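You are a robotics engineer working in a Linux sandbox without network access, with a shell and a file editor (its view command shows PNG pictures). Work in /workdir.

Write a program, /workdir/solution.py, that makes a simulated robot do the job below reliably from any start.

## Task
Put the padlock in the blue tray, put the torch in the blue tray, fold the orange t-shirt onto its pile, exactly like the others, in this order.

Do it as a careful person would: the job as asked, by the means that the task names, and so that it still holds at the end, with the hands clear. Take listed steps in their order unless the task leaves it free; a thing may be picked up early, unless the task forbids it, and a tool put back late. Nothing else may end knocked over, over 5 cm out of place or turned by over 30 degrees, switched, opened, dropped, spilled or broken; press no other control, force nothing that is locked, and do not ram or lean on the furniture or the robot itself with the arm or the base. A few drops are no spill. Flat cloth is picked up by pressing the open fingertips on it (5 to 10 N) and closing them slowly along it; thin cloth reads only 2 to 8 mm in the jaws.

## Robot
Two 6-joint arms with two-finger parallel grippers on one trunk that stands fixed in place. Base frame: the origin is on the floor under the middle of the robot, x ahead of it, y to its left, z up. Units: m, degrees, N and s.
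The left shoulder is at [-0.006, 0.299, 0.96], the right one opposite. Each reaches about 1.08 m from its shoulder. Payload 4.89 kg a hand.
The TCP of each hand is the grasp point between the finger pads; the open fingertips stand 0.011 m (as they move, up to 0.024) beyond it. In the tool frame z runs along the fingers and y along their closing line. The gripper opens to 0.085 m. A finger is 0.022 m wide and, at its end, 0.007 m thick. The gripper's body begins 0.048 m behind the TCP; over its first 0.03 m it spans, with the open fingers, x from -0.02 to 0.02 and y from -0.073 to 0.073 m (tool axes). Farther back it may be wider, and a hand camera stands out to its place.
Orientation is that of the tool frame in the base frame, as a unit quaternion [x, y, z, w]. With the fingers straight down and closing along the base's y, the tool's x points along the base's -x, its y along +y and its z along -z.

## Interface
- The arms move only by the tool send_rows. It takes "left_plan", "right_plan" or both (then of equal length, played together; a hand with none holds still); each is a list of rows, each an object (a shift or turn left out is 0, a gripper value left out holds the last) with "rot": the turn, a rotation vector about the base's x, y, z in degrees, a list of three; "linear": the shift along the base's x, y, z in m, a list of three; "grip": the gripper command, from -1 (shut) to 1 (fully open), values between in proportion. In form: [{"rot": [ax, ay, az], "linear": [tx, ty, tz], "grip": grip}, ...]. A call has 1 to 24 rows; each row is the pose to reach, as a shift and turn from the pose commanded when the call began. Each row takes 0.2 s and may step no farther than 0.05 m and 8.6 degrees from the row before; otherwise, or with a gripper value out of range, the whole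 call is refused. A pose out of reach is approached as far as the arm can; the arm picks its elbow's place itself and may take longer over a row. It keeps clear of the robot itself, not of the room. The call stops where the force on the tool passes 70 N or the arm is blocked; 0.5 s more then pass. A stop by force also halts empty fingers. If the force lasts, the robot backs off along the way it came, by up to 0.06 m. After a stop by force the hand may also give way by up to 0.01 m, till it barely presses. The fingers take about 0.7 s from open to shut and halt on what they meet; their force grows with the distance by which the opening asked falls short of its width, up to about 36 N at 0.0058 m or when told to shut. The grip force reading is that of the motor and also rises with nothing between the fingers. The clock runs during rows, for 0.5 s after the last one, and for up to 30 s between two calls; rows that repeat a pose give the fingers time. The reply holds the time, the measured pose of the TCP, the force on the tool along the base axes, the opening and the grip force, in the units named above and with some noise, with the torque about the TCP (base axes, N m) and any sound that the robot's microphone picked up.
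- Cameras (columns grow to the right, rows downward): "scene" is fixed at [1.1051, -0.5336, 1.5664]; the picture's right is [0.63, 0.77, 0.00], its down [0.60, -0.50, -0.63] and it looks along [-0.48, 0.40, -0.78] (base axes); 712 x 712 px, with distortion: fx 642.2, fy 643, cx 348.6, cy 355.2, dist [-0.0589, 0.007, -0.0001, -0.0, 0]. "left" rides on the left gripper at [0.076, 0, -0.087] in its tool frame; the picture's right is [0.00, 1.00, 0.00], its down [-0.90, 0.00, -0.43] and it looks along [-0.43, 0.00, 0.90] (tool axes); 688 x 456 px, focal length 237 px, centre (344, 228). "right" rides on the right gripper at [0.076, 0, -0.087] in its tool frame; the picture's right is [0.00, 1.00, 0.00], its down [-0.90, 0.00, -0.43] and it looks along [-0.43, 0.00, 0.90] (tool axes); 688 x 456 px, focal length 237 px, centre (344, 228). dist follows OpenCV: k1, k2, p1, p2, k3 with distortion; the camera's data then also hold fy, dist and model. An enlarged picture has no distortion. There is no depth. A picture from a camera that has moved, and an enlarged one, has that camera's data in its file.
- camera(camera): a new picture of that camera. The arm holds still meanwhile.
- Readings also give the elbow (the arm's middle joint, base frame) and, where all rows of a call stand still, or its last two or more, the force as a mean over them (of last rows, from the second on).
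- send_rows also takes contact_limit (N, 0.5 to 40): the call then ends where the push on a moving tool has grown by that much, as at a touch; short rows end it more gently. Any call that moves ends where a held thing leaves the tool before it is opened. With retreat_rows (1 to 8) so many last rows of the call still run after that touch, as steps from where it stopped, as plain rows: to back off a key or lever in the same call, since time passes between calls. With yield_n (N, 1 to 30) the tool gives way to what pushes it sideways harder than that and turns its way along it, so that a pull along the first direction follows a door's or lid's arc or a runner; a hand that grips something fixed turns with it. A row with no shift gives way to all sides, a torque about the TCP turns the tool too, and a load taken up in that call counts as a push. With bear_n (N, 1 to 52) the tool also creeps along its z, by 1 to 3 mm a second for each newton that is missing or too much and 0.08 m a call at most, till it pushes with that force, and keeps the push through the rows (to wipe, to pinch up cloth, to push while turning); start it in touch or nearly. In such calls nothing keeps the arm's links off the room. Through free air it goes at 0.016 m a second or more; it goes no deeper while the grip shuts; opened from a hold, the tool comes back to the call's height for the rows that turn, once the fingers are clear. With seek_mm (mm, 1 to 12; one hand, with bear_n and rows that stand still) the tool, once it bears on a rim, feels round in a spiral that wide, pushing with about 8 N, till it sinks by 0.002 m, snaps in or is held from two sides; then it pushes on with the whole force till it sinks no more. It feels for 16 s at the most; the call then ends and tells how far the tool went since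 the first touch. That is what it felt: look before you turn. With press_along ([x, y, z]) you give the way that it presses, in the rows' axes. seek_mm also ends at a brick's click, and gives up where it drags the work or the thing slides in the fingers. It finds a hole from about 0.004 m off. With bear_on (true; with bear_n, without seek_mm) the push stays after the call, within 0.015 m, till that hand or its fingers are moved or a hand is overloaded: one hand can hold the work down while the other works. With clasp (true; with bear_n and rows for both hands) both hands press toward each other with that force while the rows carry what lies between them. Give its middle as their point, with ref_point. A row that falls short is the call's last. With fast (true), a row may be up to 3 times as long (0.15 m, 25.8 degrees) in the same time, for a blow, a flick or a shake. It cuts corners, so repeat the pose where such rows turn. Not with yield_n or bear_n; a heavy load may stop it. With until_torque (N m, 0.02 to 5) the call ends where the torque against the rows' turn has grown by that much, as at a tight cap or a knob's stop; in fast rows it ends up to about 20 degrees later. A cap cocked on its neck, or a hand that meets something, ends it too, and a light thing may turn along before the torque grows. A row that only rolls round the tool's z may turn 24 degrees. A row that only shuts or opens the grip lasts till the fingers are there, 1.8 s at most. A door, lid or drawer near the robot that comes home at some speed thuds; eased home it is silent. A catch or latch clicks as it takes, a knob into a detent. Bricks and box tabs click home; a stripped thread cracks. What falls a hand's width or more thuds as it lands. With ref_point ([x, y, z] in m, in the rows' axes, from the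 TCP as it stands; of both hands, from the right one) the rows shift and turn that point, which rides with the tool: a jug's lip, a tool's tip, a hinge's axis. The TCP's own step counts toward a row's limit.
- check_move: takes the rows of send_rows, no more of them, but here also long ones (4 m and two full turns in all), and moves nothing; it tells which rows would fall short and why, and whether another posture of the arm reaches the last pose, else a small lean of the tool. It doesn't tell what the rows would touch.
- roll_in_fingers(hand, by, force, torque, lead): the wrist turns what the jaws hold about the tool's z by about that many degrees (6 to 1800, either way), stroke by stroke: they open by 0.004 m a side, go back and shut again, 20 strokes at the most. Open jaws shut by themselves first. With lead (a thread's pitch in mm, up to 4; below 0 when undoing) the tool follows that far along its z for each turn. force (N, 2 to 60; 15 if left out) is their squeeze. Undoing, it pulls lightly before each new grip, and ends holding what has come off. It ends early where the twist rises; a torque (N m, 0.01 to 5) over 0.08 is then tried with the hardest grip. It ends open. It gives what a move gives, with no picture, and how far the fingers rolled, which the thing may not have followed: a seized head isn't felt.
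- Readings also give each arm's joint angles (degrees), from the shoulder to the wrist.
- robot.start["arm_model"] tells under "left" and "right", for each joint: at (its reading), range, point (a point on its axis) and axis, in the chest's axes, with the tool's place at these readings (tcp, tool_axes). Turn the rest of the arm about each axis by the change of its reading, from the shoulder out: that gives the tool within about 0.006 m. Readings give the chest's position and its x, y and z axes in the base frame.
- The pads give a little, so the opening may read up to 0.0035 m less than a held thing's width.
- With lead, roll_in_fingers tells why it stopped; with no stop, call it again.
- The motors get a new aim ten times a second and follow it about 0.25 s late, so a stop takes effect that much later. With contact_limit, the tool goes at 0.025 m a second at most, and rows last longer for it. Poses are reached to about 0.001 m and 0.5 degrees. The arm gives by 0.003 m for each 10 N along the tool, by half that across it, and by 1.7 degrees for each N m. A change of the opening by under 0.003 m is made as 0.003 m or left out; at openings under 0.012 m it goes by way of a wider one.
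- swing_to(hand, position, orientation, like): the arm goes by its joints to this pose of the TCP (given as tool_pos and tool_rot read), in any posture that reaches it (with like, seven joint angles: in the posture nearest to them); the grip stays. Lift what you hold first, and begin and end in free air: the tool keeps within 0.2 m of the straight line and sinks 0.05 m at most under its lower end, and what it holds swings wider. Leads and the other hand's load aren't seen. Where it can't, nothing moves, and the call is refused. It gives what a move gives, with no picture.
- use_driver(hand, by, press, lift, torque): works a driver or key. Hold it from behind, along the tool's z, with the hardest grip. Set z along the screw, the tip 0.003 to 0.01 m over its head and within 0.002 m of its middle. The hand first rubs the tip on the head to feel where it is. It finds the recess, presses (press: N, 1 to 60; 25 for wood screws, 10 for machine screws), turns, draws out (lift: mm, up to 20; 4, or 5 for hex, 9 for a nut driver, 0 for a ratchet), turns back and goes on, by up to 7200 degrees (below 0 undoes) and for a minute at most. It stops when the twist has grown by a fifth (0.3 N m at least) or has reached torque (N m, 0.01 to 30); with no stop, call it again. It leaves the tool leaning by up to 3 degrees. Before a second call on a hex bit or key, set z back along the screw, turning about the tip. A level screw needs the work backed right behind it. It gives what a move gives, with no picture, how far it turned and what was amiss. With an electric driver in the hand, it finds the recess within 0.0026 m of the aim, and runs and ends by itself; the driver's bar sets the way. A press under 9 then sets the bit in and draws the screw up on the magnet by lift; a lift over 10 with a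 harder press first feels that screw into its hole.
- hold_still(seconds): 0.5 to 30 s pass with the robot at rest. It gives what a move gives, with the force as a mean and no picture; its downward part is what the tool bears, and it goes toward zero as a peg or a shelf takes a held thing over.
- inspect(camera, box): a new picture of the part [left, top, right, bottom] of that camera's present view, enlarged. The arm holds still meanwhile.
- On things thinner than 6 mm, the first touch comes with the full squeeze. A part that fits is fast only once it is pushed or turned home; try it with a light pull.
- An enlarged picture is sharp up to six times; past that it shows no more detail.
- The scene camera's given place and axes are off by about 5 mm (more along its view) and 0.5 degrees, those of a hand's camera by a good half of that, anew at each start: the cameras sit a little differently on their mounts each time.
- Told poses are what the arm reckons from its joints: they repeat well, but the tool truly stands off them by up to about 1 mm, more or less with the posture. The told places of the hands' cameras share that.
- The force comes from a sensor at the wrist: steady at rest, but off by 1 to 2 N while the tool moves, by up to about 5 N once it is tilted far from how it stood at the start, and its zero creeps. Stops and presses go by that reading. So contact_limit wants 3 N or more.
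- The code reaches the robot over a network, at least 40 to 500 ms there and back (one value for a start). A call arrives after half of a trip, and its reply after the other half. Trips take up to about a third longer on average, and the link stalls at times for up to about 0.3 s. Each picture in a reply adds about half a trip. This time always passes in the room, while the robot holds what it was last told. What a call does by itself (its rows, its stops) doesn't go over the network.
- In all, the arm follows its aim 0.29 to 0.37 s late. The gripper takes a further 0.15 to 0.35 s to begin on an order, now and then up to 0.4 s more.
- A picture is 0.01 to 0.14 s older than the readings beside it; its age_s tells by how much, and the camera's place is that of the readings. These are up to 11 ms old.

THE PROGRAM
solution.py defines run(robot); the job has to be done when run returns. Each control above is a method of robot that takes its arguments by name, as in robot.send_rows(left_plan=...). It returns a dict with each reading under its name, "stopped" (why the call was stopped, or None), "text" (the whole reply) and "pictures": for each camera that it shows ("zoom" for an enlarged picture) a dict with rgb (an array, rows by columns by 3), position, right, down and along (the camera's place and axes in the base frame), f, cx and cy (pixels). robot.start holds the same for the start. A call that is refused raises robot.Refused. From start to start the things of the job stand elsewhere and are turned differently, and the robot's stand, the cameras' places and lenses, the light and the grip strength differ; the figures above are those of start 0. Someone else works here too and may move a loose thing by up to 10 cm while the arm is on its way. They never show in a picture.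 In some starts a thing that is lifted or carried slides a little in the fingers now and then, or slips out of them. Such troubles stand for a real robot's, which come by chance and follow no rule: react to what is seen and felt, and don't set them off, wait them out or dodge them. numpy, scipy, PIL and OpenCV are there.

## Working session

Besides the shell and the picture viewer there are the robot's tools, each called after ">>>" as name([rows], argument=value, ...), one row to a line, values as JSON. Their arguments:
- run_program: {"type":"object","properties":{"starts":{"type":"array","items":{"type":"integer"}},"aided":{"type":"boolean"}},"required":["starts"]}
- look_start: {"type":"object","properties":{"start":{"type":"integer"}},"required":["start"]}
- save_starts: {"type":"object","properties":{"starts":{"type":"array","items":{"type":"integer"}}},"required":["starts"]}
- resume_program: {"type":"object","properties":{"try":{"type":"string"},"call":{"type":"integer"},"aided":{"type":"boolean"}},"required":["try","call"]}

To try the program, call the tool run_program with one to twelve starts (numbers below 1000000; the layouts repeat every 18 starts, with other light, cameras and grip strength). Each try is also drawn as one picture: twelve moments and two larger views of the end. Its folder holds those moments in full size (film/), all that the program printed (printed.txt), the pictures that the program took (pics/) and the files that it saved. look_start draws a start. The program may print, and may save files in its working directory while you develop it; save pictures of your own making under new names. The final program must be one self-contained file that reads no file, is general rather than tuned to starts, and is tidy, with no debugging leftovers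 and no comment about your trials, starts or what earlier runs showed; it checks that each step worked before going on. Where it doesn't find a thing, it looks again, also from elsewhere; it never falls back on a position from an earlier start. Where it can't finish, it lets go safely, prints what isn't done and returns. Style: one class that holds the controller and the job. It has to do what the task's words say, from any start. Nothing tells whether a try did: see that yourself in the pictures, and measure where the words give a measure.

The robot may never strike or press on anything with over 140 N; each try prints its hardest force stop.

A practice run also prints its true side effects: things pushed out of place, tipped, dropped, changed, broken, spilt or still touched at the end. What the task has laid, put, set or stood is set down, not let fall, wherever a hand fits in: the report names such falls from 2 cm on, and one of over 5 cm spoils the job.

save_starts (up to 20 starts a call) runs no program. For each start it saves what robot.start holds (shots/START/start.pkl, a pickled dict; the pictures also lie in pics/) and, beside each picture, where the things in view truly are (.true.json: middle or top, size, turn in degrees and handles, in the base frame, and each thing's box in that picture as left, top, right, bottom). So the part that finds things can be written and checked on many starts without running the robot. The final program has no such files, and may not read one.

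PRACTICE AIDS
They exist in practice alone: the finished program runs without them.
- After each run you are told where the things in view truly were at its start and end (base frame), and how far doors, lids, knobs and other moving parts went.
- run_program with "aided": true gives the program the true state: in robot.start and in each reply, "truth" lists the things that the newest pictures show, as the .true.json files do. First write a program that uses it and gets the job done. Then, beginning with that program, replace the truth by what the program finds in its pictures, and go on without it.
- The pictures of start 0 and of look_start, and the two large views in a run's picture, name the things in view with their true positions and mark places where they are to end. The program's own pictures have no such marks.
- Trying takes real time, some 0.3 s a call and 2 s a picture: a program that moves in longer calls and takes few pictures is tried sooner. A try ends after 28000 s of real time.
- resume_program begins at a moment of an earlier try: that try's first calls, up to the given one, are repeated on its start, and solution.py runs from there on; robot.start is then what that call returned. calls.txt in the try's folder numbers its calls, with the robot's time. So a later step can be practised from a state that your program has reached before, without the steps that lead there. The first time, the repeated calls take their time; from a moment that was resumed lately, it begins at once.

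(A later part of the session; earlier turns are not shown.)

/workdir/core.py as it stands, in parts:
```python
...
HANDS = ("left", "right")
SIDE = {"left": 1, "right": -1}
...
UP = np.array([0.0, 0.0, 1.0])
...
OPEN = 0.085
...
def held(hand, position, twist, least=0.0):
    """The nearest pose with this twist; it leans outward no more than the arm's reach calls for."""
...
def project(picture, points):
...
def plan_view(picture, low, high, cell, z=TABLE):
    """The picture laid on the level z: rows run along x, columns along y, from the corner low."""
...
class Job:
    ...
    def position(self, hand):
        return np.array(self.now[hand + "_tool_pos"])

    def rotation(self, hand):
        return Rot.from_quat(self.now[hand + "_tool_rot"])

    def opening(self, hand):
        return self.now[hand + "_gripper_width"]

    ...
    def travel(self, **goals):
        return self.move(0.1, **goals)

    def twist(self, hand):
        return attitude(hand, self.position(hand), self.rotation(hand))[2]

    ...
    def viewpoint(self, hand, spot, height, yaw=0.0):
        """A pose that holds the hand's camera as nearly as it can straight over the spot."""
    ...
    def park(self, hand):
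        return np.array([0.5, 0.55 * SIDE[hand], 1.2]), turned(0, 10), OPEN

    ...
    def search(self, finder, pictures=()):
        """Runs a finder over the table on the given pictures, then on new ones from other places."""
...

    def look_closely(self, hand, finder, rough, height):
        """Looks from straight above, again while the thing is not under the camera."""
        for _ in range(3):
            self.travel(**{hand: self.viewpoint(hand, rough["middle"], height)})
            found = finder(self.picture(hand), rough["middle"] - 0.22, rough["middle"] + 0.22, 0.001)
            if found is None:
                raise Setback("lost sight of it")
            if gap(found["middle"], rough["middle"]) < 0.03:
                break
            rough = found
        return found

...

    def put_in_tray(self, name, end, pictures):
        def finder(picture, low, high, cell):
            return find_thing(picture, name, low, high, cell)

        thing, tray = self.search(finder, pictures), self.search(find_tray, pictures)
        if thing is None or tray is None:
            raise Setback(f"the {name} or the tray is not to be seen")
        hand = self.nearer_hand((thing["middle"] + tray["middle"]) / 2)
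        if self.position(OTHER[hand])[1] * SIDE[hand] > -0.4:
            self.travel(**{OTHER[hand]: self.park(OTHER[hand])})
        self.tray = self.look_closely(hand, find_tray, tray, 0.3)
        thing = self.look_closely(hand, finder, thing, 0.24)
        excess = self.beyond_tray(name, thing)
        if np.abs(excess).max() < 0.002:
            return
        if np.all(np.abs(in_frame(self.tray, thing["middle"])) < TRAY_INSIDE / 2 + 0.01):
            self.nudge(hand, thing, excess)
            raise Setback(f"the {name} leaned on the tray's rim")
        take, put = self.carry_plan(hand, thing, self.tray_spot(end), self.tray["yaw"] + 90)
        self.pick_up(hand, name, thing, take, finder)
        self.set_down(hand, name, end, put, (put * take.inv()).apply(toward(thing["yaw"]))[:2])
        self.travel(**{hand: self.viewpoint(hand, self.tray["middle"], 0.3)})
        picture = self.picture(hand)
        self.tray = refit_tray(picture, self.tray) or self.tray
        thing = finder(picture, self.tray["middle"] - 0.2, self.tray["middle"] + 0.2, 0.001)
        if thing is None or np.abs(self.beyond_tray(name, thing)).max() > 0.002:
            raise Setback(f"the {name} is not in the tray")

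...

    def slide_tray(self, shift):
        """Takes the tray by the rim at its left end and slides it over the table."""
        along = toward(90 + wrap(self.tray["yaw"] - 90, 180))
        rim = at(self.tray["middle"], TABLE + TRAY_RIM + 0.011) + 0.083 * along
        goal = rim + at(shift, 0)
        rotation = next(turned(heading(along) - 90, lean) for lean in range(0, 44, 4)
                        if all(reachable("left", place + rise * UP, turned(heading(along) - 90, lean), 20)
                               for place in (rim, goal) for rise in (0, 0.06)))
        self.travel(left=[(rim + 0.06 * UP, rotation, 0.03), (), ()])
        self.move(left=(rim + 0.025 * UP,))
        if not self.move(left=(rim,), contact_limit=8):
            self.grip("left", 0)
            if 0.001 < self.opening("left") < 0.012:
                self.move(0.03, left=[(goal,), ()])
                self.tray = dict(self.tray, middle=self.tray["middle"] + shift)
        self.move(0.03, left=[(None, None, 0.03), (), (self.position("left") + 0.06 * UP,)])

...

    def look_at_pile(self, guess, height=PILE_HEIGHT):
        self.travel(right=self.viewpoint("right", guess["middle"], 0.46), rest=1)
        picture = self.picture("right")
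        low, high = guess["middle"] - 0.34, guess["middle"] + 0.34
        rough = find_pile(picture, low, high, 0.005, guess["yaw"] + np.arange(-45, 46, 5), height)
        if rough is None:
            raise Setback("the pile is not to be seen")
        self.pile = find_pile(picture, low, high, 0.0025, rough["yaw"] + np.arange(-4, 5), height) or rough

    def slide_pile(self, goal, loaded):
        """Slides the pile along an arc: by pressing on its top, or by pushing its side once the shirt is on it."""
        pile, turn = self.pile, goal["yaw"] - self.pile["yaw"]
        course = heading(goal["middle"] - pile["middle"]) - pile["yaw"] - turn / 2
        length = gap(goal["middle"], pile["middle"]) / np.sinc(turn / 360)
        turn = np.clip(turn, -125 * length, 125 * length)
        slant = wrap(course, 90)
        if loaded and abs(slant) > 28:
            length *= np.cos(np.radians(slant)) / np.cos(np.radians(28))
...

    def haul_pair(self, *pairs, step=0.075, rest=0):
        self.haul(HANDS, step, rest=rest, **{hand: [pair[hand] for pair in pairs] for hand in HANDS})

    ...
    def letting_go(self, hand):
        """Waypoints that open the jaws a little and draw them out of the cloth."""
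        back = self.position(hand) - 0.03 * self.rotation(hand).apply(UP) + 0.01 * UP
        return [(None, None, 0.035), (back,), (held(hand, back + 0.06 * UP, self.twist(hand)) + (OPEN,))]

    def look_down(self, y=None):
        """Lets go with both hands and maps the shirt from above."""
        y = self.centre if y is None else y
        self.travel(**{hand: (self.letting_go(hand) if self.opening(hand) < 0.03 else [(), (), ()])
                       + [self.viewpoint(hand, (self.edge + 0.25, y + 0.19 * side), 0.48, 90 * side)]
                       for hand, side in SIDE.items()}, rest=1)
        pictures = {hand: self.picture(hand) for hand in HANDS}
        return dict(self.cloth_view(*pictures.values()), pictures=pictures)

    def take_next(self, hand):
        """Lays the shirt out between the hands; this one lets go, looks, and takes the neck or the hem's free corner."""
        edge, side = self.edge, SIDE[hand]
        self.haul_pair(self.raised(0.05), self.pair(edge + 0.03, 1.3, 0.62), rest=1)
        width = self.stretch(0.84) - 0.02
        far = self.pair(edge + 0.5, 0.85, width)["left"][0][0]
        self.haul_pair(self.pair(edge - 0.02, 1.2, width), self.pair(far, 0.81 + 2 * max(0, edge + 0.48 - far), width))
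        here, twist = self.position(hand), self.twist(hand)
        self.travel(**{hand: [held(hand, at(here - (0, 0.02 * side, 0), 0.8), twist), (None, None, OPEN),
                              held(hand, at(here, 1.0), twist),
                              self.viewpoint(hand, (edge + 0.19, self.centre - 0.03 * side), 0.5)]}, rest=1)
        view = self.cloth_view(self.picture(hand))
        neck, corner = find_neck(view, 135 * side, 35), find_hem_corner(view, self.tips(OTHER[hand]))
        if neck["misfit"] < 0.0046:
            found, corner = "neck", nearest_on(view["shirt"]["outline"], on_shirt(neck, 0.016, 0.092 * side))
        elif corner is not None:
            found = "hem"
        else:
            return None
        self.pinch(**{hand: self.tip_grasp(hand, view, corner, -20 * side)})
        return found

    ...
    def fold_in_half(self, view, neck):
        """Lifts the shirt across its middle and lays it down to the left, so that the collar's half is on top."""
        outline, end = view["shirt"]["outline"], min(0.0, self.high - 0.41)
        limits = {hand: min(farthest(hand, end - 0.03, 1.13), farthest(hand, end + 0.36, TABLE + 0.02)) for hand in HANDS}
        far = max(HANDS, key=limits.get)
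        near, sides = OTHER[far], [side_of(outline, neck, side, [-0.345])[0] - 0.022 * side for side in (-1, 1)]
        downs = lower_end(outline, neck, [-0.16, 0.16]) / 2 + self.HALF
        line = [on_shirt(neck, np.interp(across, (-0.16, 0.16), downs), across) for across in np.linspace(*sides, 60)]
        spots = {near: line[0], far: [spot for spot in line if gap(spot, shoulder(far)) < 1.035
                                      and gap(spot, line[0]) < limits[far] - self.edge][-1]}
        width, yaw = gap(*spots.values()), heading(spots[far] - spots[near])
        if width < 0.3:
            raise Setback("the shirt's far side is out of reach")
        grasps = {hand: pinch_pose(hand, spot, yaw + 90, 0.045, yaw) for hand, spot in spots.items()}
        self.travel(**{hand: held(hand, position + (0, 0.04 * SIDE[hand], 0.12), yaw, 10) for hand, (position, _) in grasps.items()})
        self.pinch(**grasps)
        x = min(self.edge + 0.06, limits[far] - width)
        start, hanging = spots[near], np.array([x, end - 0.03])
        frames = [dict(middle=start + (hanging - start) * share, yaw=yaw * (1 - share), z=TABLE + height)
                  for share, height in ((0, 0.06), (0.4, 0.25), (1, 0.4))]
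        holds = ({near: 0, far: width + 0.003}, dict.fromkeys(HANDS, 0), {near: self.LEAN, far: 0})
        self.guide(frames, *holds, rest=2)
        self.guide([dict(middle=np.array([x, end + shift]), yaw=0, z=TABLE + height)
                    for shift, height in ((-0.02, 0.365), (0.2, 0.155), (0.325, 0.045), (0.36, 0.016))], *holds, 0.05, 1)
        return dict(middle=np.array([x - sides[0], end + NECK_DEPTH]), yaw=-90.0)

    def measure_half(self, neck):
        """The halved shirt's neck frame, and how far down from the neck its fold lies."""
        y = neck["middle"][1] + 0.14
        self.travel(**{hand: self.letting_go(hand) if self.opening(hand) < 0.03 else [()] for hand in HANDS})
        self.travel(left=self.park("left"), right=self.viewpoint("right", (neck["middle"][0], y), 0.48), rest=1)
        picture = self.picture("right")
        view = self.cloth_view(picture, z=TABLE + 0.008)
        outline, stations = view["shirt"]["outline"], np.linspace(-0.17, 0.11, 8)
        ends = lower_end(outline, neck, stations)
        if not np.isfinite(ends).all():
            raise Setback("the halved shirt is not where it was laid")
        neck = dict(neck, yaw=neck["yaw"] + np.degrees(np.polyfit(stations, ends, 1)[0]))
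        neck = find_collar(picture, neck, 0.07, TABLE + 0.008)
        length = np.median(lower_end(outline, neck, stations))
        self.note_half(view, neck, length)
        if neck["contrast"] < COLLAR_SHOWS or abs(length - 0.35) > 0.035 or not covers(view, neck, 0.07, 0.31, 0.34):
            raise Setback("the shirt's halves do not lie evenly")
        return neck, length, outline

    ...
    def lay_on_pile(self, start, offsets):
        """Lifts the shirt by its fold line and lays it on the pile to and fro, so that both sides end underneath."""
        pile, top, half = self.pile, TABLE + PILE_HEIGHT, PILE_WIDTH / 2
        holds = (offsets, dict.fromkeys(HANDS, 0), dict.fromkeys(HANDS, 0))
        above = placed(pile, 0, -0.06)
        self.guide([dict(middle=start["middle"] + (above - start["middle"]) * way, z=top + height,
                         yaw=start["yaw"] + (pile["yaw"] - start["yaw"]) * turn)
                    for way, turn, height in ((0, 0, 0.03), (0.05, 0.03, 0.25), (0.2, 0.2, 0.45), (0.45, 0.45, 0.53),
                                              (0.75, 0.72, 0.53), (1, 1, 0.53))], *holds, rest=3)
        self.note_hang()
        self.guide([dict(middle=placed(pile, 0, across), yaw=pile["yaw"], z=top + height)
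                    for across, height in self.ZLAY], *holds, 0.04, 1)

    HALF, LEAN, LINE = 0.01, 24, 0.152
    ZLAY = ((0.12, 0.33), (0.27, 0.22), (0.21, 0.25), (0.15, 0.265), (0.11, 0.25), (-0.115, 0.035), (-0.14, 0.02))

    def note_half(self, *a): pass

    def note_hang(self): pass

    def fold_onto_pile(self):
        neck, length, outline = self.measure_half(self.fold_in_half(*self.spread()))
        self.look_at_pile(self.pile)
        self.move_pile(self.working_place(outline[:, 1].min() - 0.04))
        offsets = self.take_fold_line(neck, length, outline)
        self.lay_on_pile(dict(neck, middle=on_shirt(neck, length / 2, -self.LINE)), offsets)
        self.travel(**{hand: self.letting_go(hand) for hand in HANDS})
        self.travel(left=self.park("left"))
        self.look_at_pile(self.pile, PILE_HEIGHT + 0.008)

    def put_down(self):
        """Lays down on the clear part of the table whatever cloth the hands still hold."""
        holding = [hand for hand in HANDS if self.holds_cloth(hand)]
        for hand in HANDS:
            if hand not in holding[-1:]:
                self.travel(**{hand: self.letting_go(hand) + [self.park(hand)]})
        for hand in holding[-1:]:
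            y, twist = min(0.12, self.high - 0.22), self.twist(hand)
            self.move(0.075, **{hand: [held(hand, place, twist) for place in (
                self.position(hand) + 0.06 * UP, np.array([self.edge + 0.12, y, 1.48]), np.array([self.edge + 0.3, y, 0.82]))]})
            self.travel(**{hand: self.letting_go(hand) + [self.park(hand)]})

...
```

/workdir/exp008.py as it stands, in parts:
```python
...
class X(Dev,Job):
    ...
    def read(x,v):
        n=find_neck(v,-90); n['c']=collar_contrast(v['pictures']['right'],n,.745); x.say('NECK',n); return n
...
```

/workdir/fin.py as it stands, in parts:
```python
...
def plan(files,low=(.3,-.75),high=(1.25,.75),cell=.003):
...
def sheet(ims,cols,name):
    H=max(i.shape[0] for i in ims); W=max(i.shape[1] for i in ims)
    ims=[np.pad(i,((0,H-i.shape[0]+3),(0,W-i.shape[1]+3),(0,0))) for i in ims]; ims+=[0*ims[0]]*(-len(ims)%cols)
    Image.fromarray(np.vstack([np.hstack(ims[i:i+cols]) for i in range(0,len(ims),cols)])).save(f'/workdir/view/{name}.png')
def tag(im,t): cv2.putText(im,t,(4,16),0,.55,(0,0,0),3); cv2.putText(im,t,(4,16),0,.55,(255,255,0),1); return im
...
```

```bash
cd /workdir && python3 - <<'E'
s=open('core.py').read()
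def sub(a,b,cnt=1):
    global s
    assert s.count(a)>=1,a
    s=s.replace(a,b,cnt)
sub('''        back = self.position(hand) - 0.03 * self.rotation(hand).apply(UP) + 0.01 * UP
        return [(None, None, 0.035), (back,), (held(hand, back + 0.06 * UP, self.twist(hand)) + (OPEN,))]''',
'''        along = self.rotation(hand).apply(UP)
        back = self.position(hand) - 0.03 * along + 0.01 * UP
        return [(None, None, 0.035), (back,), (back - 0.06 * along, None, OPEN)]''')
sub('outline, end = view["shirt"]["outline"], min(0.0, self.high - 0.41)','outline, end = view["shirt"]["outline"], min(max(0.7 * (self.edge - 0.6), self.low + 0.07), self.high - 0.41)')
sub('HALF, LEAN, LINE = 0.01, 24, 0.152','HALF, LEAN, LINE = 0.01, 36, 0.152')
sub('holds = (offsets, dict.fromkeys(HANDS, 0), dict.fromkeys(HANDS, 0))','holds = (offsets, dict.fromkeys(HANDS, 0), {"left": 28, "right": 0})')
sub('''        self.travel(**{hand: self.letting_go(hand) if self.opening(hand) < 0.03 else [()] for hand in HANDS})
        self.travel(left=self.park("left"), right=self.viewpoint("right", (neck["middle"][0], y), 0.48), rest=1)
''','''        self.let_go(left=self.park("left"), right=self.viewpoint("right", (neck["middle"][0], y), 0.48))
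''')
sub('''    def look_down(self, y=None):
        """Lets go with both hands and maps the shirt from above."""
        y = self.centre if y is None else y
        self.travel(**{hand: (self.letting_go(hand) if self.opening(hand) < 0.03 else [(), (), ()])
                       + [self.viewpoint(hand, (self.edge + 0.25, y + 0.19 * side), 0.48, 90 * side)]
                       for hand, side in SIDE.items()}, rest=1)
''','''    def let_go(self, **goals):
        """Lets go of the cloth, parts the hands and takes them to these poses."""
        ways = {hand: self.letting_go(hand) if self.opening(hand) < 0.03 else [(self.position(hand),)] * 3 for hand in goals}
        if abs(self.position("left")[1] - self.position("right")[1]) < 0.25:
            for hand, way in ways.items():
                way.append((way[-1][0] + (-0.03, 0.1 * SIDE[hand], 0.02),))
        self.travel(**{hand: way + [goals[hand]] for hand, way in ways.items()}, rest=1)

    def look_down(self):
        """Lets go with both hands and maps the shirt from above."""
        self.let_go(**{hand: self.viewpoint(hand, (self.edge + 0.25, self.centre + 0.19 * side), 0.48, 90 * side)
                       for hand, side in SIDE.items()})
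''')
sub('''        self.travel(**{hand: self.letting_go(hand) for hand in HANDS})
        self.travel(left=self.park("left"))
''','''        self.let_go(left=self.park("left"), right=self.viewpoint("right", self.pile["middle"], 0.46))
''')
sub('self.travel(**{hand: self.letting_go(hand) + [self.park(hand)]})','self.let_go(**{hand: self.park(hand)})',2)
open('core.py','w').write(s)
E
python3 dry.py T
```

```text
0 e0.60 c-0.26 t 200 w0.35 ax0.20 (0.79, -0.51, -50) (0.79, -0.51, -46) {('take_lowest', 'clear'): ((0.021), [0.94, 0.0, 1.22], [0.73, -0.02, 1.0]), ('fold_in_half', 'clear'): ((0.008), [0.62, -0.26, 0.81], [0.97, -0.26, 0.81])}
1 e0.50 c0.00 t 189 w0.43 ax0.23 (0.68, -0.31, 0) (0.68, -0.31, 0) {}
2 e0.50 c-0.06 t 192 w0.42 ax0.24 (0.68, -0.31, 0) (0.68, -0.31, 0) {}
3 e0.45 c-0.01 t 190 w0.43 ax0.26 (0.66, -0.36, -10) (0.66, -0.36, -10) {('lay_on_pile', 'clear'): ((0.029), [0.49, -0.38, 1.31], [0.77, -0.44, 1.32])}
4 e0.55 c-0.11 t 199 w0.34 ax0.25 (0.76, -0.34, -18) (0.76, -0.34, -18) {('fold_in_half', 'clear'): ((0.026), [0.94, -0.11, 0.81], [0.61, -0.11, 0.81])}
5 e0.45 c-0.01 t 189 w0.43 ax0.26 (0.64, -0.35, -5) (0.64, -0.35, -5) {}
6 e0.55 c-0.11 t 191 w0.34 ax0.25 (0.76, -0.34, -18) (0.76, -0.34, -18) {('fold_in_half', 'clear'): ((0.026), [0.94, -0.11, 0.81], [0.61, -0.11, 0.81])}
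7 e0.50 c-0.06 t 192 w0.42 ax0.24 (0.68, -0.31, 0) (0.68, -0.31, 0) {}
8 e0.45 c-0.11 t 191 w0.43 ax0.26 (0.64, -0.35, -5) (0.64, -0.35, -5) {}
9 e0.55 c0.07 t 189 w0.41 ax0.22 (0.73, -0.28, 0) (0.73, -0.28, 0) {}
10 e0.45 c0.00 t 189 w0.43 ax0.26 (0.66, -0.36, -10) (0.66, -0.36, -10) {('lay_on_pile', 'clear'): ((0.029), [0.49, -0.38, 1.31], [0.77, -0.44, 1.32])}
12 e0.45 c0.11 t 180 w0.43 ax0.26 (0.64, -0.31, 5) (0.64, -0.31, 5) {('fold_in_half', 'clear'): ((0.009), [0.93, 0.11, 0.81], [0.5, 0.11, 0.81])}
13 e0.45 c-0.11 t 193 w0.43 ax0.26 (0.64, -0.35, -5) (0.64, -0.35, -5) {}
14 e0.60 c0.08 t 189 w0.37 ax0.23 (0.78, -0.25, 0) (0.78, -0.25, 0) {('take_hold', 'right'): ([0.9, -0.07, 0.92], [15.0, 73.0, 7.0, 83.0, 91.0, 15.0])}
15 e0.60 c0.08 t 179 w0.37 ax0.23 (0.78, -0.25, 0) (0.78, -0.25, 0) {('take_hold', 'right'): ([0.9, -0.1, 0.92], [13.0, 74.0, 3.0, 77.0, 90.0, 13.0])}
16 e0.60 c0.20 t 177 w0.38 ax0.21 (0.81, -0.25, -5) (0.81, -0.25, -5) {}
17 e0.55 c0.17 t 189 w0.41 ax0.22 (0.76, -0.24, 5) (0.76, -0.24, 5) {('take_hold', 'right'): ([0.85, 0.03, 0.92], [22.0, 73.0, 6.0, 83.0, 91.0, 22.0])}
```

```bash
cd /workdir && sed -i 's/>3300/>3700/' solution.py
```

```text
(no output)
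```

>>> run_program(starts=[180,181,183,184,185,188,189,191,192,194,195,197], aided=true)

```text
start 180: the program ran to its end; ended at 280 s after 142 calls; force stops 0; side effects: crew tray was pushed out of place; crew tee is still touched; picture: runs/012_start180/film.png
truly, at the start (base frame, m): padlock middle [0.725, -0.042, 0.749], turned -107.0 degrees; blue tray inside top [0.87, 0.0, 0.744], turned -90.0 degrees; torch middle [0.843, -0.181, 0.754], turned -125.0 degrees; orange t-shirt middle [0.901, -0.423, 0.781], its own corners (two of the hem, then the upper outer ends) [[0.783, -0.343, 0.742], [0.907, -0.405, 0.741], [0.797, -0.472, 0.743], [0.857, -0.328, 0.741]], the middle of its top edge [1.033, -0.471, 0.749], 13% lying open; blue tray middle [0.87, 0.0, 0.757], turned -90.0 degrees
truly, at the end (base frame, m): padlock middle [0.87, 0.278, 0.753], turned -90.0 degrees; blue tray inside top [0.87, 0.243, 0.744], turned -90.0 degrees; torch middle [0.871, 0.21, 0.758], turned -90.0 degrees; orange t-shirt middle [0.948, -0.298, 0.754], its own corners (two of the hem, then the upper outer ends) [[1.043, 0.073, 0.846], [0.714, -0.032, 0.755], [0.717, -0.531, 0.741], [0.926, -0.388, 0.746]], the middle of its top edge [1.076, -0.595, 0.742], 65% lying open; carton of work gloves middle [1.28, 0.17, 0.795], turned -85.0 degrees; blue tray middle [0.87, 0.243, 0.757], turned -90.0 degrees
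a place is out of reach
a place is out of reach
timeout

start 181: the program ran to its end; ended at 288 s after 132 calls; force stops 0; side effects: crew pile was pushed out of place; crew tray was pushed out of place; crew tee is still touched; picture: runs/012_start181/film.png
truly, at the start (base frame, m): padlock middle [0.566, 0.148, 0.749], turned -159.0 degrees; blue tray inside top [0.77, 0.3, 0.744], turned -90.0 degrees; torch middle [0.607, 0.275, 0.754], turned 115.0 degrees; orange t-shirt middle [0.8, -0.106, 0.781], its own corners (two of the hem, then the upper outer ends) [[0.691, -0.014, 0.742], [0.807, -0.089, 0.741], [0.692, -0.145, 0.743], [0.765, -0.006, 0.741]], the middle of its top edge [0.927, -0.166, 0.749], 13% lying open; blue tray middle [0.77, 0.3, 0.757], turned -90.0 degrees
truly, at the end (base frame, m): padlock middle [0.772, 0.578, 0.753], turned -90.0 degrees; blue tray inside top [0.77, 0.544, 0.744], turned -90.0 degrees; torch middle [0.769, 0.512, 0.758], turned 90.0 degrees; orange t-shirt middle [0.498, 0.031, 1.175], its own corners (two of the hem, then the upper outer ends) [[0.491, -0.226, 1.159], [0.446, -0.308, 1.127], [0.503, 0.076, 0.836], [0.511, 0.193, 1.306]], the middle of its top edge [0.537, 0.17, 1.146], 13% lying open
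the shirt does not lie flat
timeout

start 183: the program ran to its end; ended at 320 s after 152 calls; force stops 0; side effects: crew tray was pushed out of place; crew pile was pushed out of place; crew tee is still touched; picture: runs/012_start183/film.png
truly, at the start (base frame, m): padlock middle [0.617, 0.096, 0.749], turned 162.0 degrees; blue tray inside top [0.72, 0.25, 0.744], turned -90.0 degrees; torch middle [0.599, 0.362, 0.754], turned 121.0 degrees; orange t-shirt middle [0.678, -0.18, 0.781], its own corners (two of the hem, then the upper outer ends) [[0.542, -0.137, 0.742], [0.678, -0.162, 0.741], [0.592, -0.257, 0.743], [0.608, -0.102, 0.741]], the middle of its top edge [0.818, -0.188, 0.749], 13% lying open; blue tray middle [0.72, 0.25, 0.757], turned -90.0 degrees
truly, at the end (base frame, m): padlock middle [0.721, 0.521, 0.753], turned -90.0 degrees; blue tray inside top [0.721, 0.488, 0.744], turned -90.0 degrees; torch middle [0.721, 0.455, 0.758], turned 90.0 degrees; orange t-shirt middle [0.948, 0.02, 0.857], its own corners (two of the hem, then the upper outer ends) [[0.619, 0.149, 0.742], [0.781, -0.259, 0.748], [0.987, -0.231, 1.062], [0.975, 0.236, 0.77]], the middle of its top edge [1.002, 0.148, 1.051], 46% lying open; carton of work gloves middle [1.13, 0.42, 0.795], turned -85.0 degrees
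a pinch missed the shirt
timeout

start 184: the program ran to its end; ended at 266 s after 130 calls; force stops 0; side effects: crew tray was pushed out of place; crew pile was pushed out of place; crew tee is still touched; picture: runs/012_start184/film.png
truly, at the start (base frame, m): padlock middle [0.689, 0.217, 0.749], turned -103.0 degrees; blue tray inside top [0.82, 0.15, 0.744], turned -90.0 degrees; torch middle [0.624, 0.13, 0.754], turned 106.0 degrees; orange t-shirt middle [0.863, -0.338, 0.781], its own corners (two of the hem, then the upper outer ends) [[0.737, -0.271, 0.742], [0.866, -0.32, 0.741], [0.765, -0.399, 0.743], [0.808, -0.248, 0.741]], the middle of its top edge [0.999, -0.371, 0.749], 13% lying open; blue tray middle [0.82, 0.15, 0.757], turned -90.0 degrees
truly, at the end (base frame, m): padlock middle [0.822, 0.427, 0.753], turned -90.0 degrees; blue tray inside top [0.82, 0.393, 0.744], turned -90.0 degrees; torch middle [0.818, 0.361, 0.758], turned 90.0 degrees; orange t-shirt middle [1.016, -0.053, 0.877], its own corners (two of the hem, then the upper outer ends) [[0.994, -0.112, 0.742], [0.844, -0.232, 0.756], [0.981, -0.208, 0.746], [0.967, 0.04, 1.09]], the middle of its top edge [0.987, 0.041, 0.942], 19% lying open
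the shirt's far side is out of reach
timeout

start 185: the program ran to its end; ended at 280 s after 143 calls; force stops 0; side effects: none; picture: runs/012_start185/film.png
truly, at the start (base frame, m): padlock middle [0.571, 0.218, 0.749], turned -58.0 degrees; blue tray inside top [0.72, 0.25, 0.744], turned -90.0 degrees; torch middle [0.554, 0.056, 0.754], turned -94.0 degrees; orange t-shirt middle [0.771, -0.252, 0.781], its own corners (two of the hem, then the upper outer ends) [[0.628, -0.257, 0.742], [0.765, -0.235, 0.741], [0.716, -0.353, 0.743], [0.679, -0.201, 0.741]], the middle of its top edge [0.906, -0.213, 0.749], 13% lying open; blue tray middle [0.72, 0.25, 0.757], turned -90.0 degrees; folded orange t-shirt middle [0.794, -0.526, 0.769], turned -94.0 degrees; folded orange t-shirt middle [0.799, -0.539, 0.749], turned -96.0 degrees
truly, at the end (base frame, m): padlock middle [0.721, 0.29, 0.753], turned -90.0 degrees; blue tray inside top [0.721, 0.253, 0.744], turned -90.0 degrees; torch middle [0.721, 0.224, 0.758], turned -89.0 degrees; orange t-shirt middle [0.769, -0.529, 0.792], its own corners (two of the hem, then the upper outer ends) [[0.888, -0.519, 0.781], [0.88, -0.674, 0.79], [0.832, -0.512, 0.799], [0.786, -0.545, 0.78]], the middle of its top edge [0.941, -0.542, 0.783], 29% lying open

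start 188: the program ran to its end; ended at 263 s after 130 calls; force stops 0; side effects: crew pile was pushed out of place; crew tray was pushed out of place; crew tee is still touched; picture: runs/012_start188/film.png
truly, at the start (base frame, m): padlock middle [0.558, 0.255, 0.749], turned 131.0 degrees; blue tray inside top [0.72, 0.15, 0.744], turned -90.0 degrees; torch middle [0.503, 0.069, 0.754], turned 50.0 degrees; orange t-shirt middle [0.686, -0.25, 0.781], its own corners (two of the hem, then the upper outer ends) [[0.546, -0.223, 0.742], [0.684, -0.232, 0.741], [0.61, -0.337, 0.743], [0.607, -0.18, 0.741]], the middle of its top edge [0.826, -0.242, 0.749], 13% lying open; blue tray middle [0.72, 0.15, 0.757], turned -90.0 degrees; folded orange t-shirt middle [0.69, -0.672, 0.769], turned -96.0 degrees; folded orange t-shirt middle [0.694, -0.685, 0.749], turned -99.0 degrees
truly, at the end (base frame, m): padlock middle [0.717, 0.426, 0.753], turned 90.0 degrees; blue tray inside top [0.719, 0.392, 0.744], turned -90.0 degrees; torch middle [0.72, 0.36, 0.758], turned 91.0 degrees; orange t-shirt middle [0.804, 0.059, 0.912], its own corners (two of the hem, then the upper outer ends) [[0.646, -0.064, 0.752], [0.653, -0.141, 0.749], [0.752, 0.097, 0.794], [0.776, 0.18, 0.998]], the middle of its top edge [0.803, 0.138, 1.15], 15% lying open
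the hem did not show
timeout

start 189: the program ran to its end; ended at 283 s after 138 calls; force stops 0; side effects: crew pile was pushed out of place; crew tray was pushed out of place; crew tee is still touched; picture: runs/012_start189/film.png
truly, at the start (base frame, m): padlock middle [0.597, 0.438, 0.749], turned 174.0 degrees; blue tray inside top [0.82, 0.4, 0.744], turned -90.0 degrees; torch middle [0.614, 0.319, 0.754], turned 168.0 degrees; orange t-shirt middle [0.876, -0.068, 0.781], its own corners (two of the hem, then the upper outer ends) [[0.733, -0.074, 0.742], [0.87, -0.051, 0.741], [0.822, -0.17, 0.743], [0.784, -0.018, 0.741]], the middle of its top edge [1.011, -0.028, 0.749], 13% lying open; folded orange t-shirt middle [0.835, -0.382, 0.769], turned -75.0 degrees; folded orange t-shirt middle [0.839, -0.387, 0.749], turned -77.0 degrees
truly, at the end (base frame, m): padlock middle [0.815, 0.679, 0.753], turned 90.0 degrees; blue tray inside top [0.82, 0.644, 0.744], turned -90.0 degrees; torch middle [0.819, 0.613, 0.758], turned 90.0 degrees; orange t-shirt middle [0.936, 0.121, 0.748], its own corners (two of the hem, then the upper outer ends) [[0.778, 0.05, 0.752], [1.043, -0.294, 0.79], [0.64, -0.006, 0.747], [1.072, 0.465, 0.763]], the middle of its top edge [0.785, 0.338, 0.742], 62% lying open; folded orange t-shirt middle [0.836, -0.521, 0.769], turned -74.0 degrees; folded orange t-shirt middle [0.84, -0.526, 0.749], turned -77.0 degrees
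the shirt slipped out of the jaws
the shirt does not lie flat
timeout

start 191: the program ran to its end; ended at 311 s after 138 calls; force stops 0; side effects: none; picture: runs/012_start191/film.png
truly, at the start (base frame, m): padlock middle [0.65, 0.431, 0.749], turned -72.0 degrees; blue tray inside top [0.82, 0.35, 0.744], turned -90.0 degrees; torch middle [0.684, 0.234, 0.754], turned 25.0 degrees; orange t-shirt middle [0.884, -0.113, 0.781], its own corners (two of the hem, then the upper outer ends) [[0.775, -0.02, 0.742], [0.891, -0.096, 0.741], [0.775, -0.151, 0.743], [0.85, -0.013, 0.741]], the middle of its top edge [1.01, -0.175, 0.749], 13% lying open; blue tray middle [0.82, 0.35, 0.757], turned -90.0 degrees
truly, at the end (base frame, m): padlock middle [0.823, 0.381, 0.753], turned -90.0 degrees; blue tray inside top [0.821, 0.348, 0.744], turned -90.0 degrees; torch middle [0.821, 0.315, 0.758], turned 90.0 degrees; orange t-shirt middle [0.888, -0.491, 0.793], its own corners (two of the hem, then the upper outer ends) [[1.005, -0.418, 0.781], [1.001, -0.444, 0.783], [0.941, -0.434, 0.796], [0.932, -0.515, 0.78]], the middle of its top edge [1.068, -0.42, 0.781], 29% lying open

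start 192: the program ran to its end; ended at 301 s after 148 calls; force stops 0; side effects: crew tray was pushed out of place; crew tee is still touched; picture: runs/012_start192/film.png
truly, at the start (base frame, m): padlock middle [0.52, 0.48, 0.749], turned -51.0 degrees; blue tray inside top [0.72, 0.45, 0.744], turned -90.0 degrees; torch middle [0.558, 0.31, 0.754], turned -110.0 degrees; orange t-shirt middle [0.695, 0.036, 0.781], its own corners (two of the hem, then the upper outer ends) [[0.58, 0.119, 0.742], [0.701, 0.053, 0.741], [0.59, -0.011, 0.743], [0.654, 0.132, 0.741]], the middle of its top edge [0.826, -0.017, 0.749], 13% lying open; blue tray middle [0.72, 0.45, 0.757], turned -90.0 degrees
truly, at the end (base frame, m): padlock middle [0.722, 0.716, 0.753], turned -90.0 degrees; blue tray inside top [0.721, 0.685, 0.744], turned -90.0 degrees; torch middle [0.72, 0.65, 0.758], turned -90.0 degrees; orange t-shirt middle [0.667, 0.224, 0.851], its own corners (two of the hem, then the upper outer ends) [[0.664, 0.391, 1.203], [0.607, 0.259, 0.797], [0.621, -0.026, 0.764], [0.661, 0.181, 0.791]], the middle of its top edge [0.699, 0.086, 0.742], 16% lying open
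a place is out of reach
the shirt does not lie flat
timeout

start 194: the program ran to its end; ended at 320 s after 150 calls; force stops 0; side effects: crew pile was pushed out of place; crew tray was pushed out of place; crew tee is still touched; picture: runs/012_start194/film.png
truly, at the start (base frame, m): padlock middle [0.702, 0.565, 0.749], turned 120.0 degrees; blue tray inside top [0.87, 0.4, 0.744], turned -90.0 degrees; torch middle [0.725, 0.459, 0.754], turned -88.0 degrees; orange t-shirt middle [0.916, -0.107, 0.781], its own corners (two of the hem, then the upper outer ends) [[0.803, -0.02, 0.742], [0.923, -0.089, 0.741], [0.81, -0.15, 0.743], [0.877, -0.009, 0.741]], the middle of its top edge [1.045, -0.162, 0.749], 13% lying open; blue tray middle [0.87, 0.4, 0.757], turned -90.0 degrees
truly, at the end (base frame, m): padlock middle [0.867, 0.676, 0.753], turned 90.0 degrees; blue tray inside top [0.869, 0.642, 0.744], turned -90.0 degrees; torch middle [0.869, 0.61, 0.758], turned -90.0 degrees; orange t-shirt middle [0.823, -0.238, 0.89], its own corners (two of the hem, then the upper outer ends) [[0.801, 0.06, 0.741], [0.739, -0.175, 0.757], [0.799, -0.378, 1.233], [0.768, -0.102, 0.741]], the middle of its top edge [0.877, -0.377, 0.907], 18% lying open
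a place is out of reach
a place is out of reach
timeout

start 195: the program ran to its end; ended at 276 s after 125 calls; force stops 0; side effects: crew tray was pushed out of place; crew tee is still touched; picture: runs/012_start195/film.png
truly, at the start (base frame, m): padlock middle [0.667, 0.497, 0.749], turned 3.0 degrees; blue tray inside top [0.87, 0.4, 0.744], turned -90.0 degrees; torch middle [0.698, 0.339, 0.754], turned 149.0 degrees; orange t-shirt middle [0.923, -0.108, 0.781], its own corners (two of the hem, then the upper outer ends) [[0.791, -0.054, 0.742], [0.925, -0.09, 0.741], [0.832, -0.178, 0.743], [0.86, -0.024, 0.741]], the middle of its top edge [1.062, -0.128, 0.749], 13% lying open
truly, at the end (base frame, m): padlock middle [0.874, 0.663, 0.753], turned -90.0 degrees; blue tray inside top [0.871, 0.631, 0.744], turned -90.0 degrees; torch middle [0.872, 0.597, 0.758], turned 90.0 degrees; orange t-shirt middle [1.064, 0.131, 0.766], its own corners (two of the hem, then the upper outer ends) [[1.092, 0.45, 0.782], [0.823, 0.189, 0.749], [1.105, -0.266, 0.794], [1.101, 0.433, 0.784]], the middle of its top edge [0.978, 0.088, 0.747], 32% lying open; blue tray middle [0.871, 0.631, 0.757], turned -90.0 degrees; folded orange t-shirt middle [0.843, -0.551, 0.769], turned -87.0 degrees; folded orange t-shirt middle [0.848, -0.556, 0.749], turned -89.0 degrees
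a place is out of reach
a place is out of reach
timeout

start 197: the program ran to its end; ended at 315 s after 150 calls; force stops 0; side effects: crew tray was pushed out of place; crew pile was pushed out of place; crew tee is still touched; picture: runs/012_start197/film.png
truly, at the start (base frame, m): padlock middle [0.66, 0.472, 0.749], turned 133.0 degrees; blue tray inside top [0.82, 0.5, 0.744], turned -90.0 degrees; torch middle [0.627, 0.266, 0.754], turned 61.0 degrees; orange t-shirt middle [0.901, 0.072, 0.781], its own corners (two of the hem, then the upper outer ends) [[0.781, 0.15, 0.742], [0.906, 0.09, 0.741], [0.798, 0.02, 0.743], [0.854, 0.166, 0.741]], the middle of its top edge [1.034, 0.027, 0.749], 13% lying open; blue tray middle [0.82, 0.5, 0.757], turned -90.0 degrees
truly, at the end (base frame, m): padlock middle [0.822, 0.767, 0.753], turned 90.0 degrees; blue tray inside top [0.819, 0.738, 0.744], turned -90.0 degrees; torch middle [0.817, 0.7, 0.758], turned 89.0 degrees; orange t-shirt middle [0.98, 0.259, 0.757], its own corners (two of the hem, then the upper outer ends) [[1.057, -0.143, 0.788], [0.995, 0.255, 0.76], [0.721, 0.45, 0.744], [0.887, 0.321, 0.75]], the middle of its top edge [1.042, 0.528, 0.743], 39% lying open; carton of work gloves middle [1.23, 0.67, 0.795], turned -85.0 degrees; folded orange t-shirt middle [0.872, -0.413, 0.769], turned -84.0 degrees; blue tray middle [0.819, 0.738, 0.757], turned -90.0 degrees; folded orange t-shirt middle [0.877, -0.414, 0.749], turned -87.0 degrees
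the shirt slipped out of the jaws
a pinch missed the shirt
timeout
```

```bash
cd /workdir; cat > ev.py <<'E'
"""ev.py run starts...: compact event list"""
import sys,re
for s in sys.argv[2:]:
    L=open(f'/workdir/runs/{sys.argv[1]}_start{s}/log.txt').read().split('\n'); out=[]; last=''; t=0
    for l in L:
        m=re.match(r'\[ *(\d+)\] t=(\S+) (\S+)',l)
        if m:
            t=float(m.group(2)); w=[a for a in m.group(3).split('<') if a not in('haul','haul_pair','pinch','guide','let_go','stretch','lay_out','look_closely','carry','pick_up','set_down','slide_pile','slide_tray','look_at_pile')]
            w=w[0] if w else m.group(3).split('<')[-1]
            if w!=last: out.append(f'{w}@{t:.0f}'.replace('take_','').replace('put_in_tray','tray')); last=w
        elif l.startswith('   pic'):
            if 'take_next' in l and last=='take_next': out.append('p'+l.split()[1][:3])
        elif '!!' in l and 'as much as was asked' not in l: out.append('!!'+re.sub(r'approached as far as the arm can|the commanded pose.*','',l[9:])[:110])
        elif l.startswith('SETBACK'): out.append('**'+l[8:]+'**')
    print(s,' '.join(out),'\n')
E
python3 ev.py 012 180 181 183 184 185 188 189 191 192 194 195 197
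```

```text
180 survey@2 tray@4 **the torch did not come between the jaws** search@33 tray@35 make_room@56 move_tray@57 hold@72 lowest@81 next@99 p094 **a place is out of reach** put_down@111 make_room@122 hold@124 look_down@133 hold@135 lowest@147 next@166 p128 **a place is out of reach** put_down@181 make_room@192 hold@194 lowest@204 next@224 p154 lowest@240 next@249 p165 p172 

181 survey@2 tray@5 make_room@47 move_tray@48 move_pile@65 hold@75 lowest@84 next@107 p088 side@125 lay_out@154 look_down@159 **the shirt does not lie flat** put_down@162 make_room@166 hold@169 look_down@171 hold@174 lowest@184 next@205 p136 p143 lowest@240 next@248 p154 side@265 

183 survey@2 tray@6 !!'stopped in row 2 (left hand): the held thing left the tool;  **the padlock slipped out of the jaws** search@21 tray@24 make_room@68 move_tray@69 move_pile@86 hold@97 lowest@106 next@129 p106 p114 side@166 lay_out@194 look_down@197 fold_in_half@200 measure_half@215 fold_onto_pile@218 move_pile@220 fold_line@234 **a pinch missed the shirt** put_down@237 make_room@248 move_pile@250 hold@261 lowest@272 next@292 p181 side@310 

184 survey@2 tray@4 make_room@41 move_tray@42 move_pile@56 hold@65 lowest@74 next@95 p087 side@113 lay_out@141 look_down@145 **the shirt's far side is out of reach** put_down@148 make_room@153 hold@156 look_down@159 hold@161 lowest@171 next@191 p136 p144 lowest@228 next@237 p155 side@253 

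185 survey@2 tray@6 make_room@50 move_tray@52 move_pile@68 hold@77 lowest@87 next@109 p088 side@127 lay_out@156 look_down@160 turn_over@165 lay_out@172 look_down@175 fold_in_half@178 measure_half@192 fold_onto_pile@195 move_pile@197 !!'stopped in row 2 (right hand): the held thing left the tool;  fold_line@210 lay_on_pile@216 !!'left hand out of reach, : row 22 (row 22: the arm would meet the other arm; short by 0.013 m and 3.0 degrees) fold_onto_pile@230 cloth@233 put_back@234 move_pile@236 put_back@261 move_tray@263 cloth@280 

188 survey@2 tray@4 **the padlock did not come between the jaws** search@17 tray@20 make_room@61 move_tray@62 move_pile@77 hold@86 lowest@95 next@117 p103 p111 lowest@152 next@163 p123 p130 lowest@197 next@206 p141 **the hem did not show** put_down@224 make_room@236 hold@239 lowest@249 

189 survey@2 tray@4 make_room@47 move_tray@48 move_pile@63 hold@72 lowest@82 next@102 p088 !!'stopped in row 10 (right hand): the held thing left the tool;  **the shirt slipped out of the jaws** put_down@124 make_room@133 hold@135 lowest@145 next@167 p119 side@183 lay_out@209 look_down@213 turn_over@216 lay_out@223 look_down@226 **the shirt does not lie flat** put_down@229 make_room@234 hold@236 look_down@238 hold@240 lowest@252 next@271 p172 

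191 survey@3 tray@6 make_room@57 move_tray@59 move_pile@77 hold@89 lowest@100 next@124 p089 p097 side@163 lay_out@196 look_down@199 fold_in_half@202 measure_half@218 fold_onto_pile@221 move_pile@224 fold_line@240 lay_on_pile@246 fold_onto_pile@262 cloth@266 put_back@268 move_pile@270 put_back@289 move_tray@292 cloth@311 

192 survey@3 tray@6 **the padlock did not come between the jaws** search@19 tray@22 make_room@61 move_tray@62 hold@77 lowest@85 next@108 p096 p104 side@143 **a place is out of reach** put_down@163 make_room@175 hold@177 look_down@183 hold@185 lowest@195 next@214 p145 side@231 lay_out@258 look_down@262 **the shirt does not lie flat** put_down@265 make_room@269 hold@272 look_down@276 hold@278 lowest@289 

194 survey@3 tray@6 **the torch did not come between the jaws** search@43 tray@46 make_room@66 move_tray@68 move_pile@84 hold@95 lowest@106 next@126 p104 side@145 **a place is out of reach** put_down@164 make_room@174 hold@176 look_down@184 hold@187 lowest@197 next@219 p146 side@237 **a place is out of reach** put_down@254 make_room@264 hold@266 lowest@276 next@297 p179 lowest@314 

195 survey@3 tray@6 make_room@51 move_tray@52 hold@68 lowest@78 next@98 p079 side@113 **a place is out of reach** put_down@132 make_room@143 hold@145 lowest@155 next@175 p116 p124 side@210 **a place is out of reach** put_down@226 make_room@237 hold@239 lowest@248 next@270 

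197 survey@3 tray@6 !!'stopped in row 2 (left hand): the held thing left the tool;  **the torch slipped out of the jaws** search@46 tray@49 make_room@72 move_tray@73 move_pile@89 hold@99 lowest@108 next@129 p106 lowest@144 next@154 p117 !!'stopped in row 1 (left hand): the held thing left the tool;  **the shirt slipped out of the jaws** put_down@175 make_room@185 hold@187 look_down@195 hold@197 lowest@208 next@228 p153 !!'left hand out of reach, : row 5 (row 5: the arm would meet the other arm; short by 0.082 m and 8.0 degrees)'] **a pinch missed the shirt** put_down@247 make_room@259 hold@261 lowest@271 next@291 p179 
```

```bash
cd /workdir && cat > fz.py <<'E'
"""fz.py run name cols starts: half-fold view and final close view"""
from fin import *
import re
ims=[]; run=sys.argv[1]
for s in sys.argv[4:]:
    L=open(f'runs/{run}_start{s}/log.txt').read(); d=f'runs/{run}_start{s}/pics/'
    for n in re.findall(r'pic (\S+) measure_half',L):
        m=lp(d+n)['position'][:2]; ims.append(tag(plan([d+n],m-(.42,.3),m+(.42,.3),.0017),f'{s} {n}'))
    for k in [m.end() for m in re.finditer('LAID',L)]:
        n=re.findall(r'pic (\S+_right.png)',L[k:])[0]; p=lp(d+n); m=np.array(eval(re.search(r'array\((\[.*?\])',L[k:]).group(1)))
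        v=plan_view(p,m-(.25,.22),m+(.25,.22),.001,.78); ims.append(tag(np.ascontiguousarray(v['rgb'][::-1,::-1]),f'{s} {n}'))
sheet(ims,int(sys.argv[3]),sys.argv[2])
E
python3 fz.py 012 a 4 185 191 183 197
```

```text
(no output)
```

View /workdir/view/a.png

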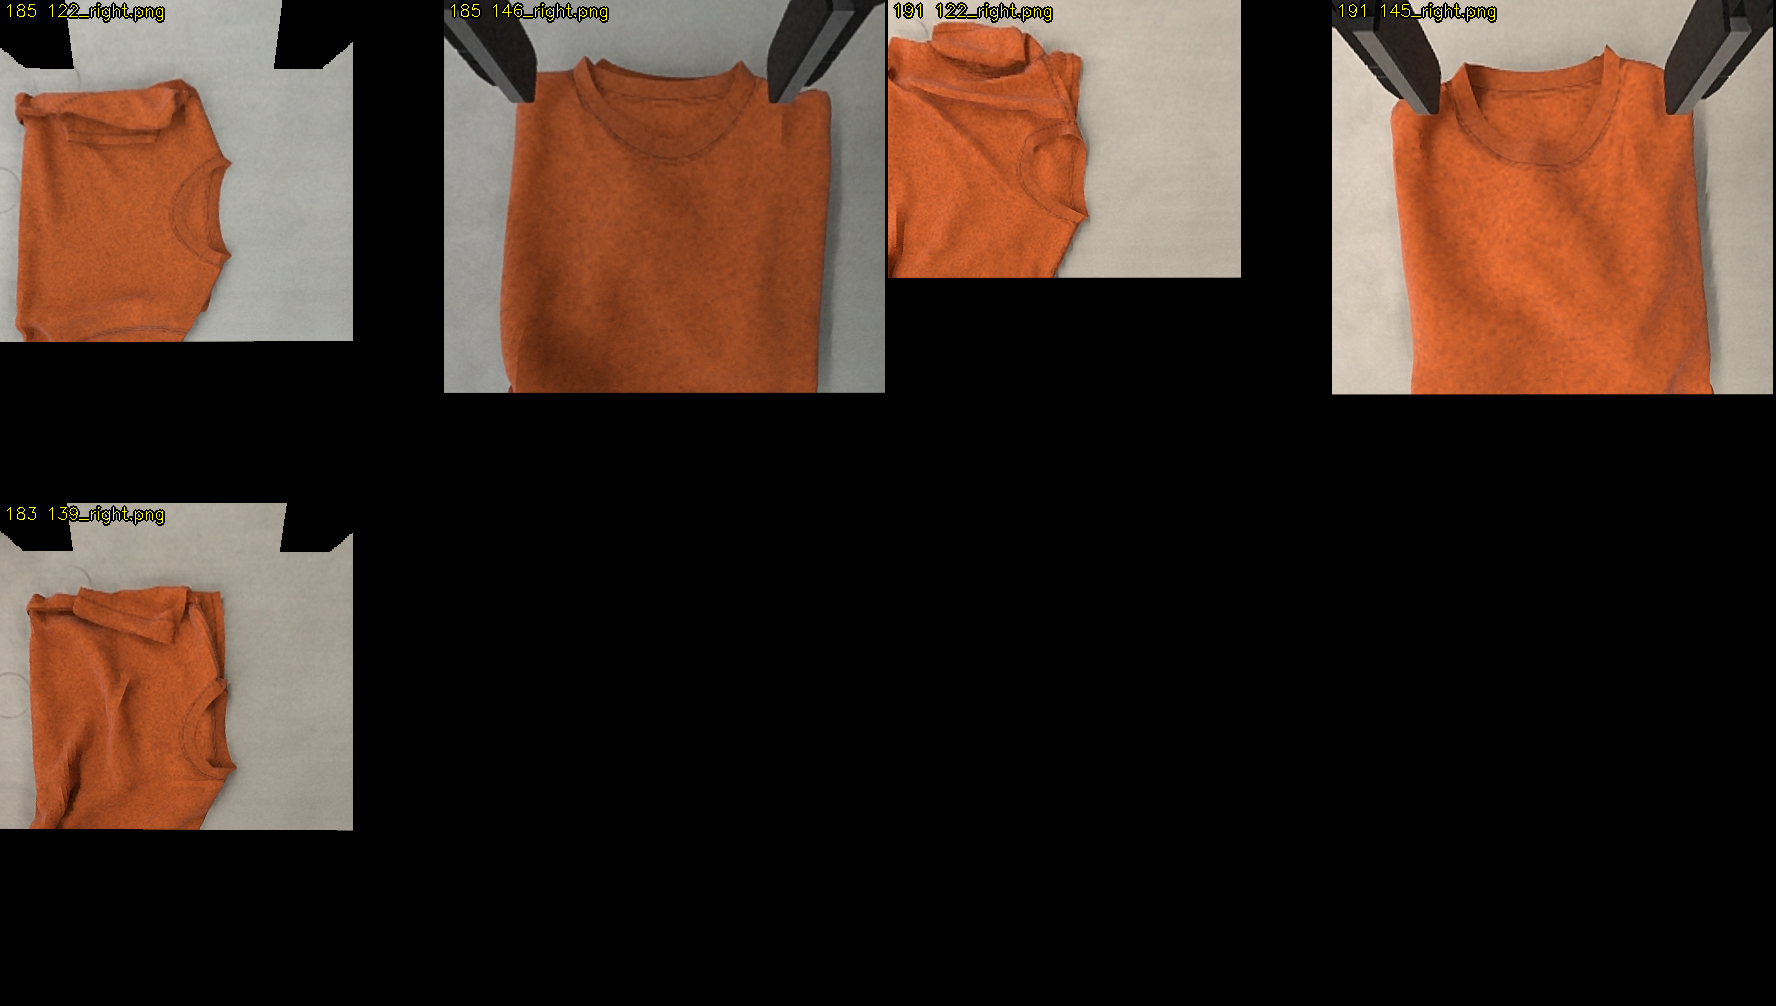

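```bash
cd /workdir && ls runs/012_start185/film | tr '\n' ' '; python3 - <<'E'
from fin import *
import re
ims=[]
for s in (185,191):
    L=open(f'runs/012_start{s}/log.txt').read(); d=f'runs/012_start{s}/pics/'
    print([l[:230] for l in L.split('\n') if l.startswith(('HALF','LAID'))])
    k=L.index('LAID'); names=re.findall(r'pic (\S+_right.png) look_at_pile',L); before=[n for n in re.findall(r'pic (\S+_right.png) look_at_pile<move_pile',L[:k])][-1]
    aft=re.findall(r'pic (\S+_right.png) look_at_pile',L[:k])[-1]
    m=np.array(eval(re.search(r'array\((\[.*?\])',L[k:]).group(1)))
    for n,z in ((before,.77),(aft,.785),(names[-1],.785)):
        p=lp(d+n); mm=m if n!=names[-1] else p['position'][:2]
        v=plan_view(p,mm-(.25,.22),mm+(.25,.22),.001,z); ims.append(tag(np.ascontiguousarray(v['rgb'][::-1,::-1]),f'{s} {n}'))
    p=lp(d+re.findall(r'pic (\S+_scene.png)',L[k:])[0]); c=project(p,at(m,.78)).astype(int); im=np.pad(p['rgb'],((200,200),(200,200),(0,0)))[c[1]+50:c[1]+350,c[0]+50:c[0]+350]; ims.append(cv2.resize(im,(440,440)))
sheet(ims,4,'a')
E
```

```text
00_0s.png 01_16s.png 02_40s.png 03_58s.png 04_75s.png 05_101s.png 06_125s.png 07_156s.png 08_185s.png 09_217s.png 10_244s.png 11_280s.png ["HALF {'middle': array([ 0.70927063, -0.0645    ]), 'yaw': np.float64(-92.3873241463784), 'contrast': 0.022998854517936707} 0.36048966708647445 True", "LAID {'middle': array([ 0.6275, -0.3625]), 'yaw': 1.0, 'length': 0.35, 'width': 0.28}"]
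["HALF {'middle': array([0.80651507, 0.02325   ]), 'yaw': np.float64(-93.79414016120855), 'contrast': 0.020678112283349037} 0.3406297478094199 True", "LAID {'middle': array([ 0.735 , -0.2675]), 'yaw': 7.0, 'length': 0.35, 'width': 0.28}"]
```

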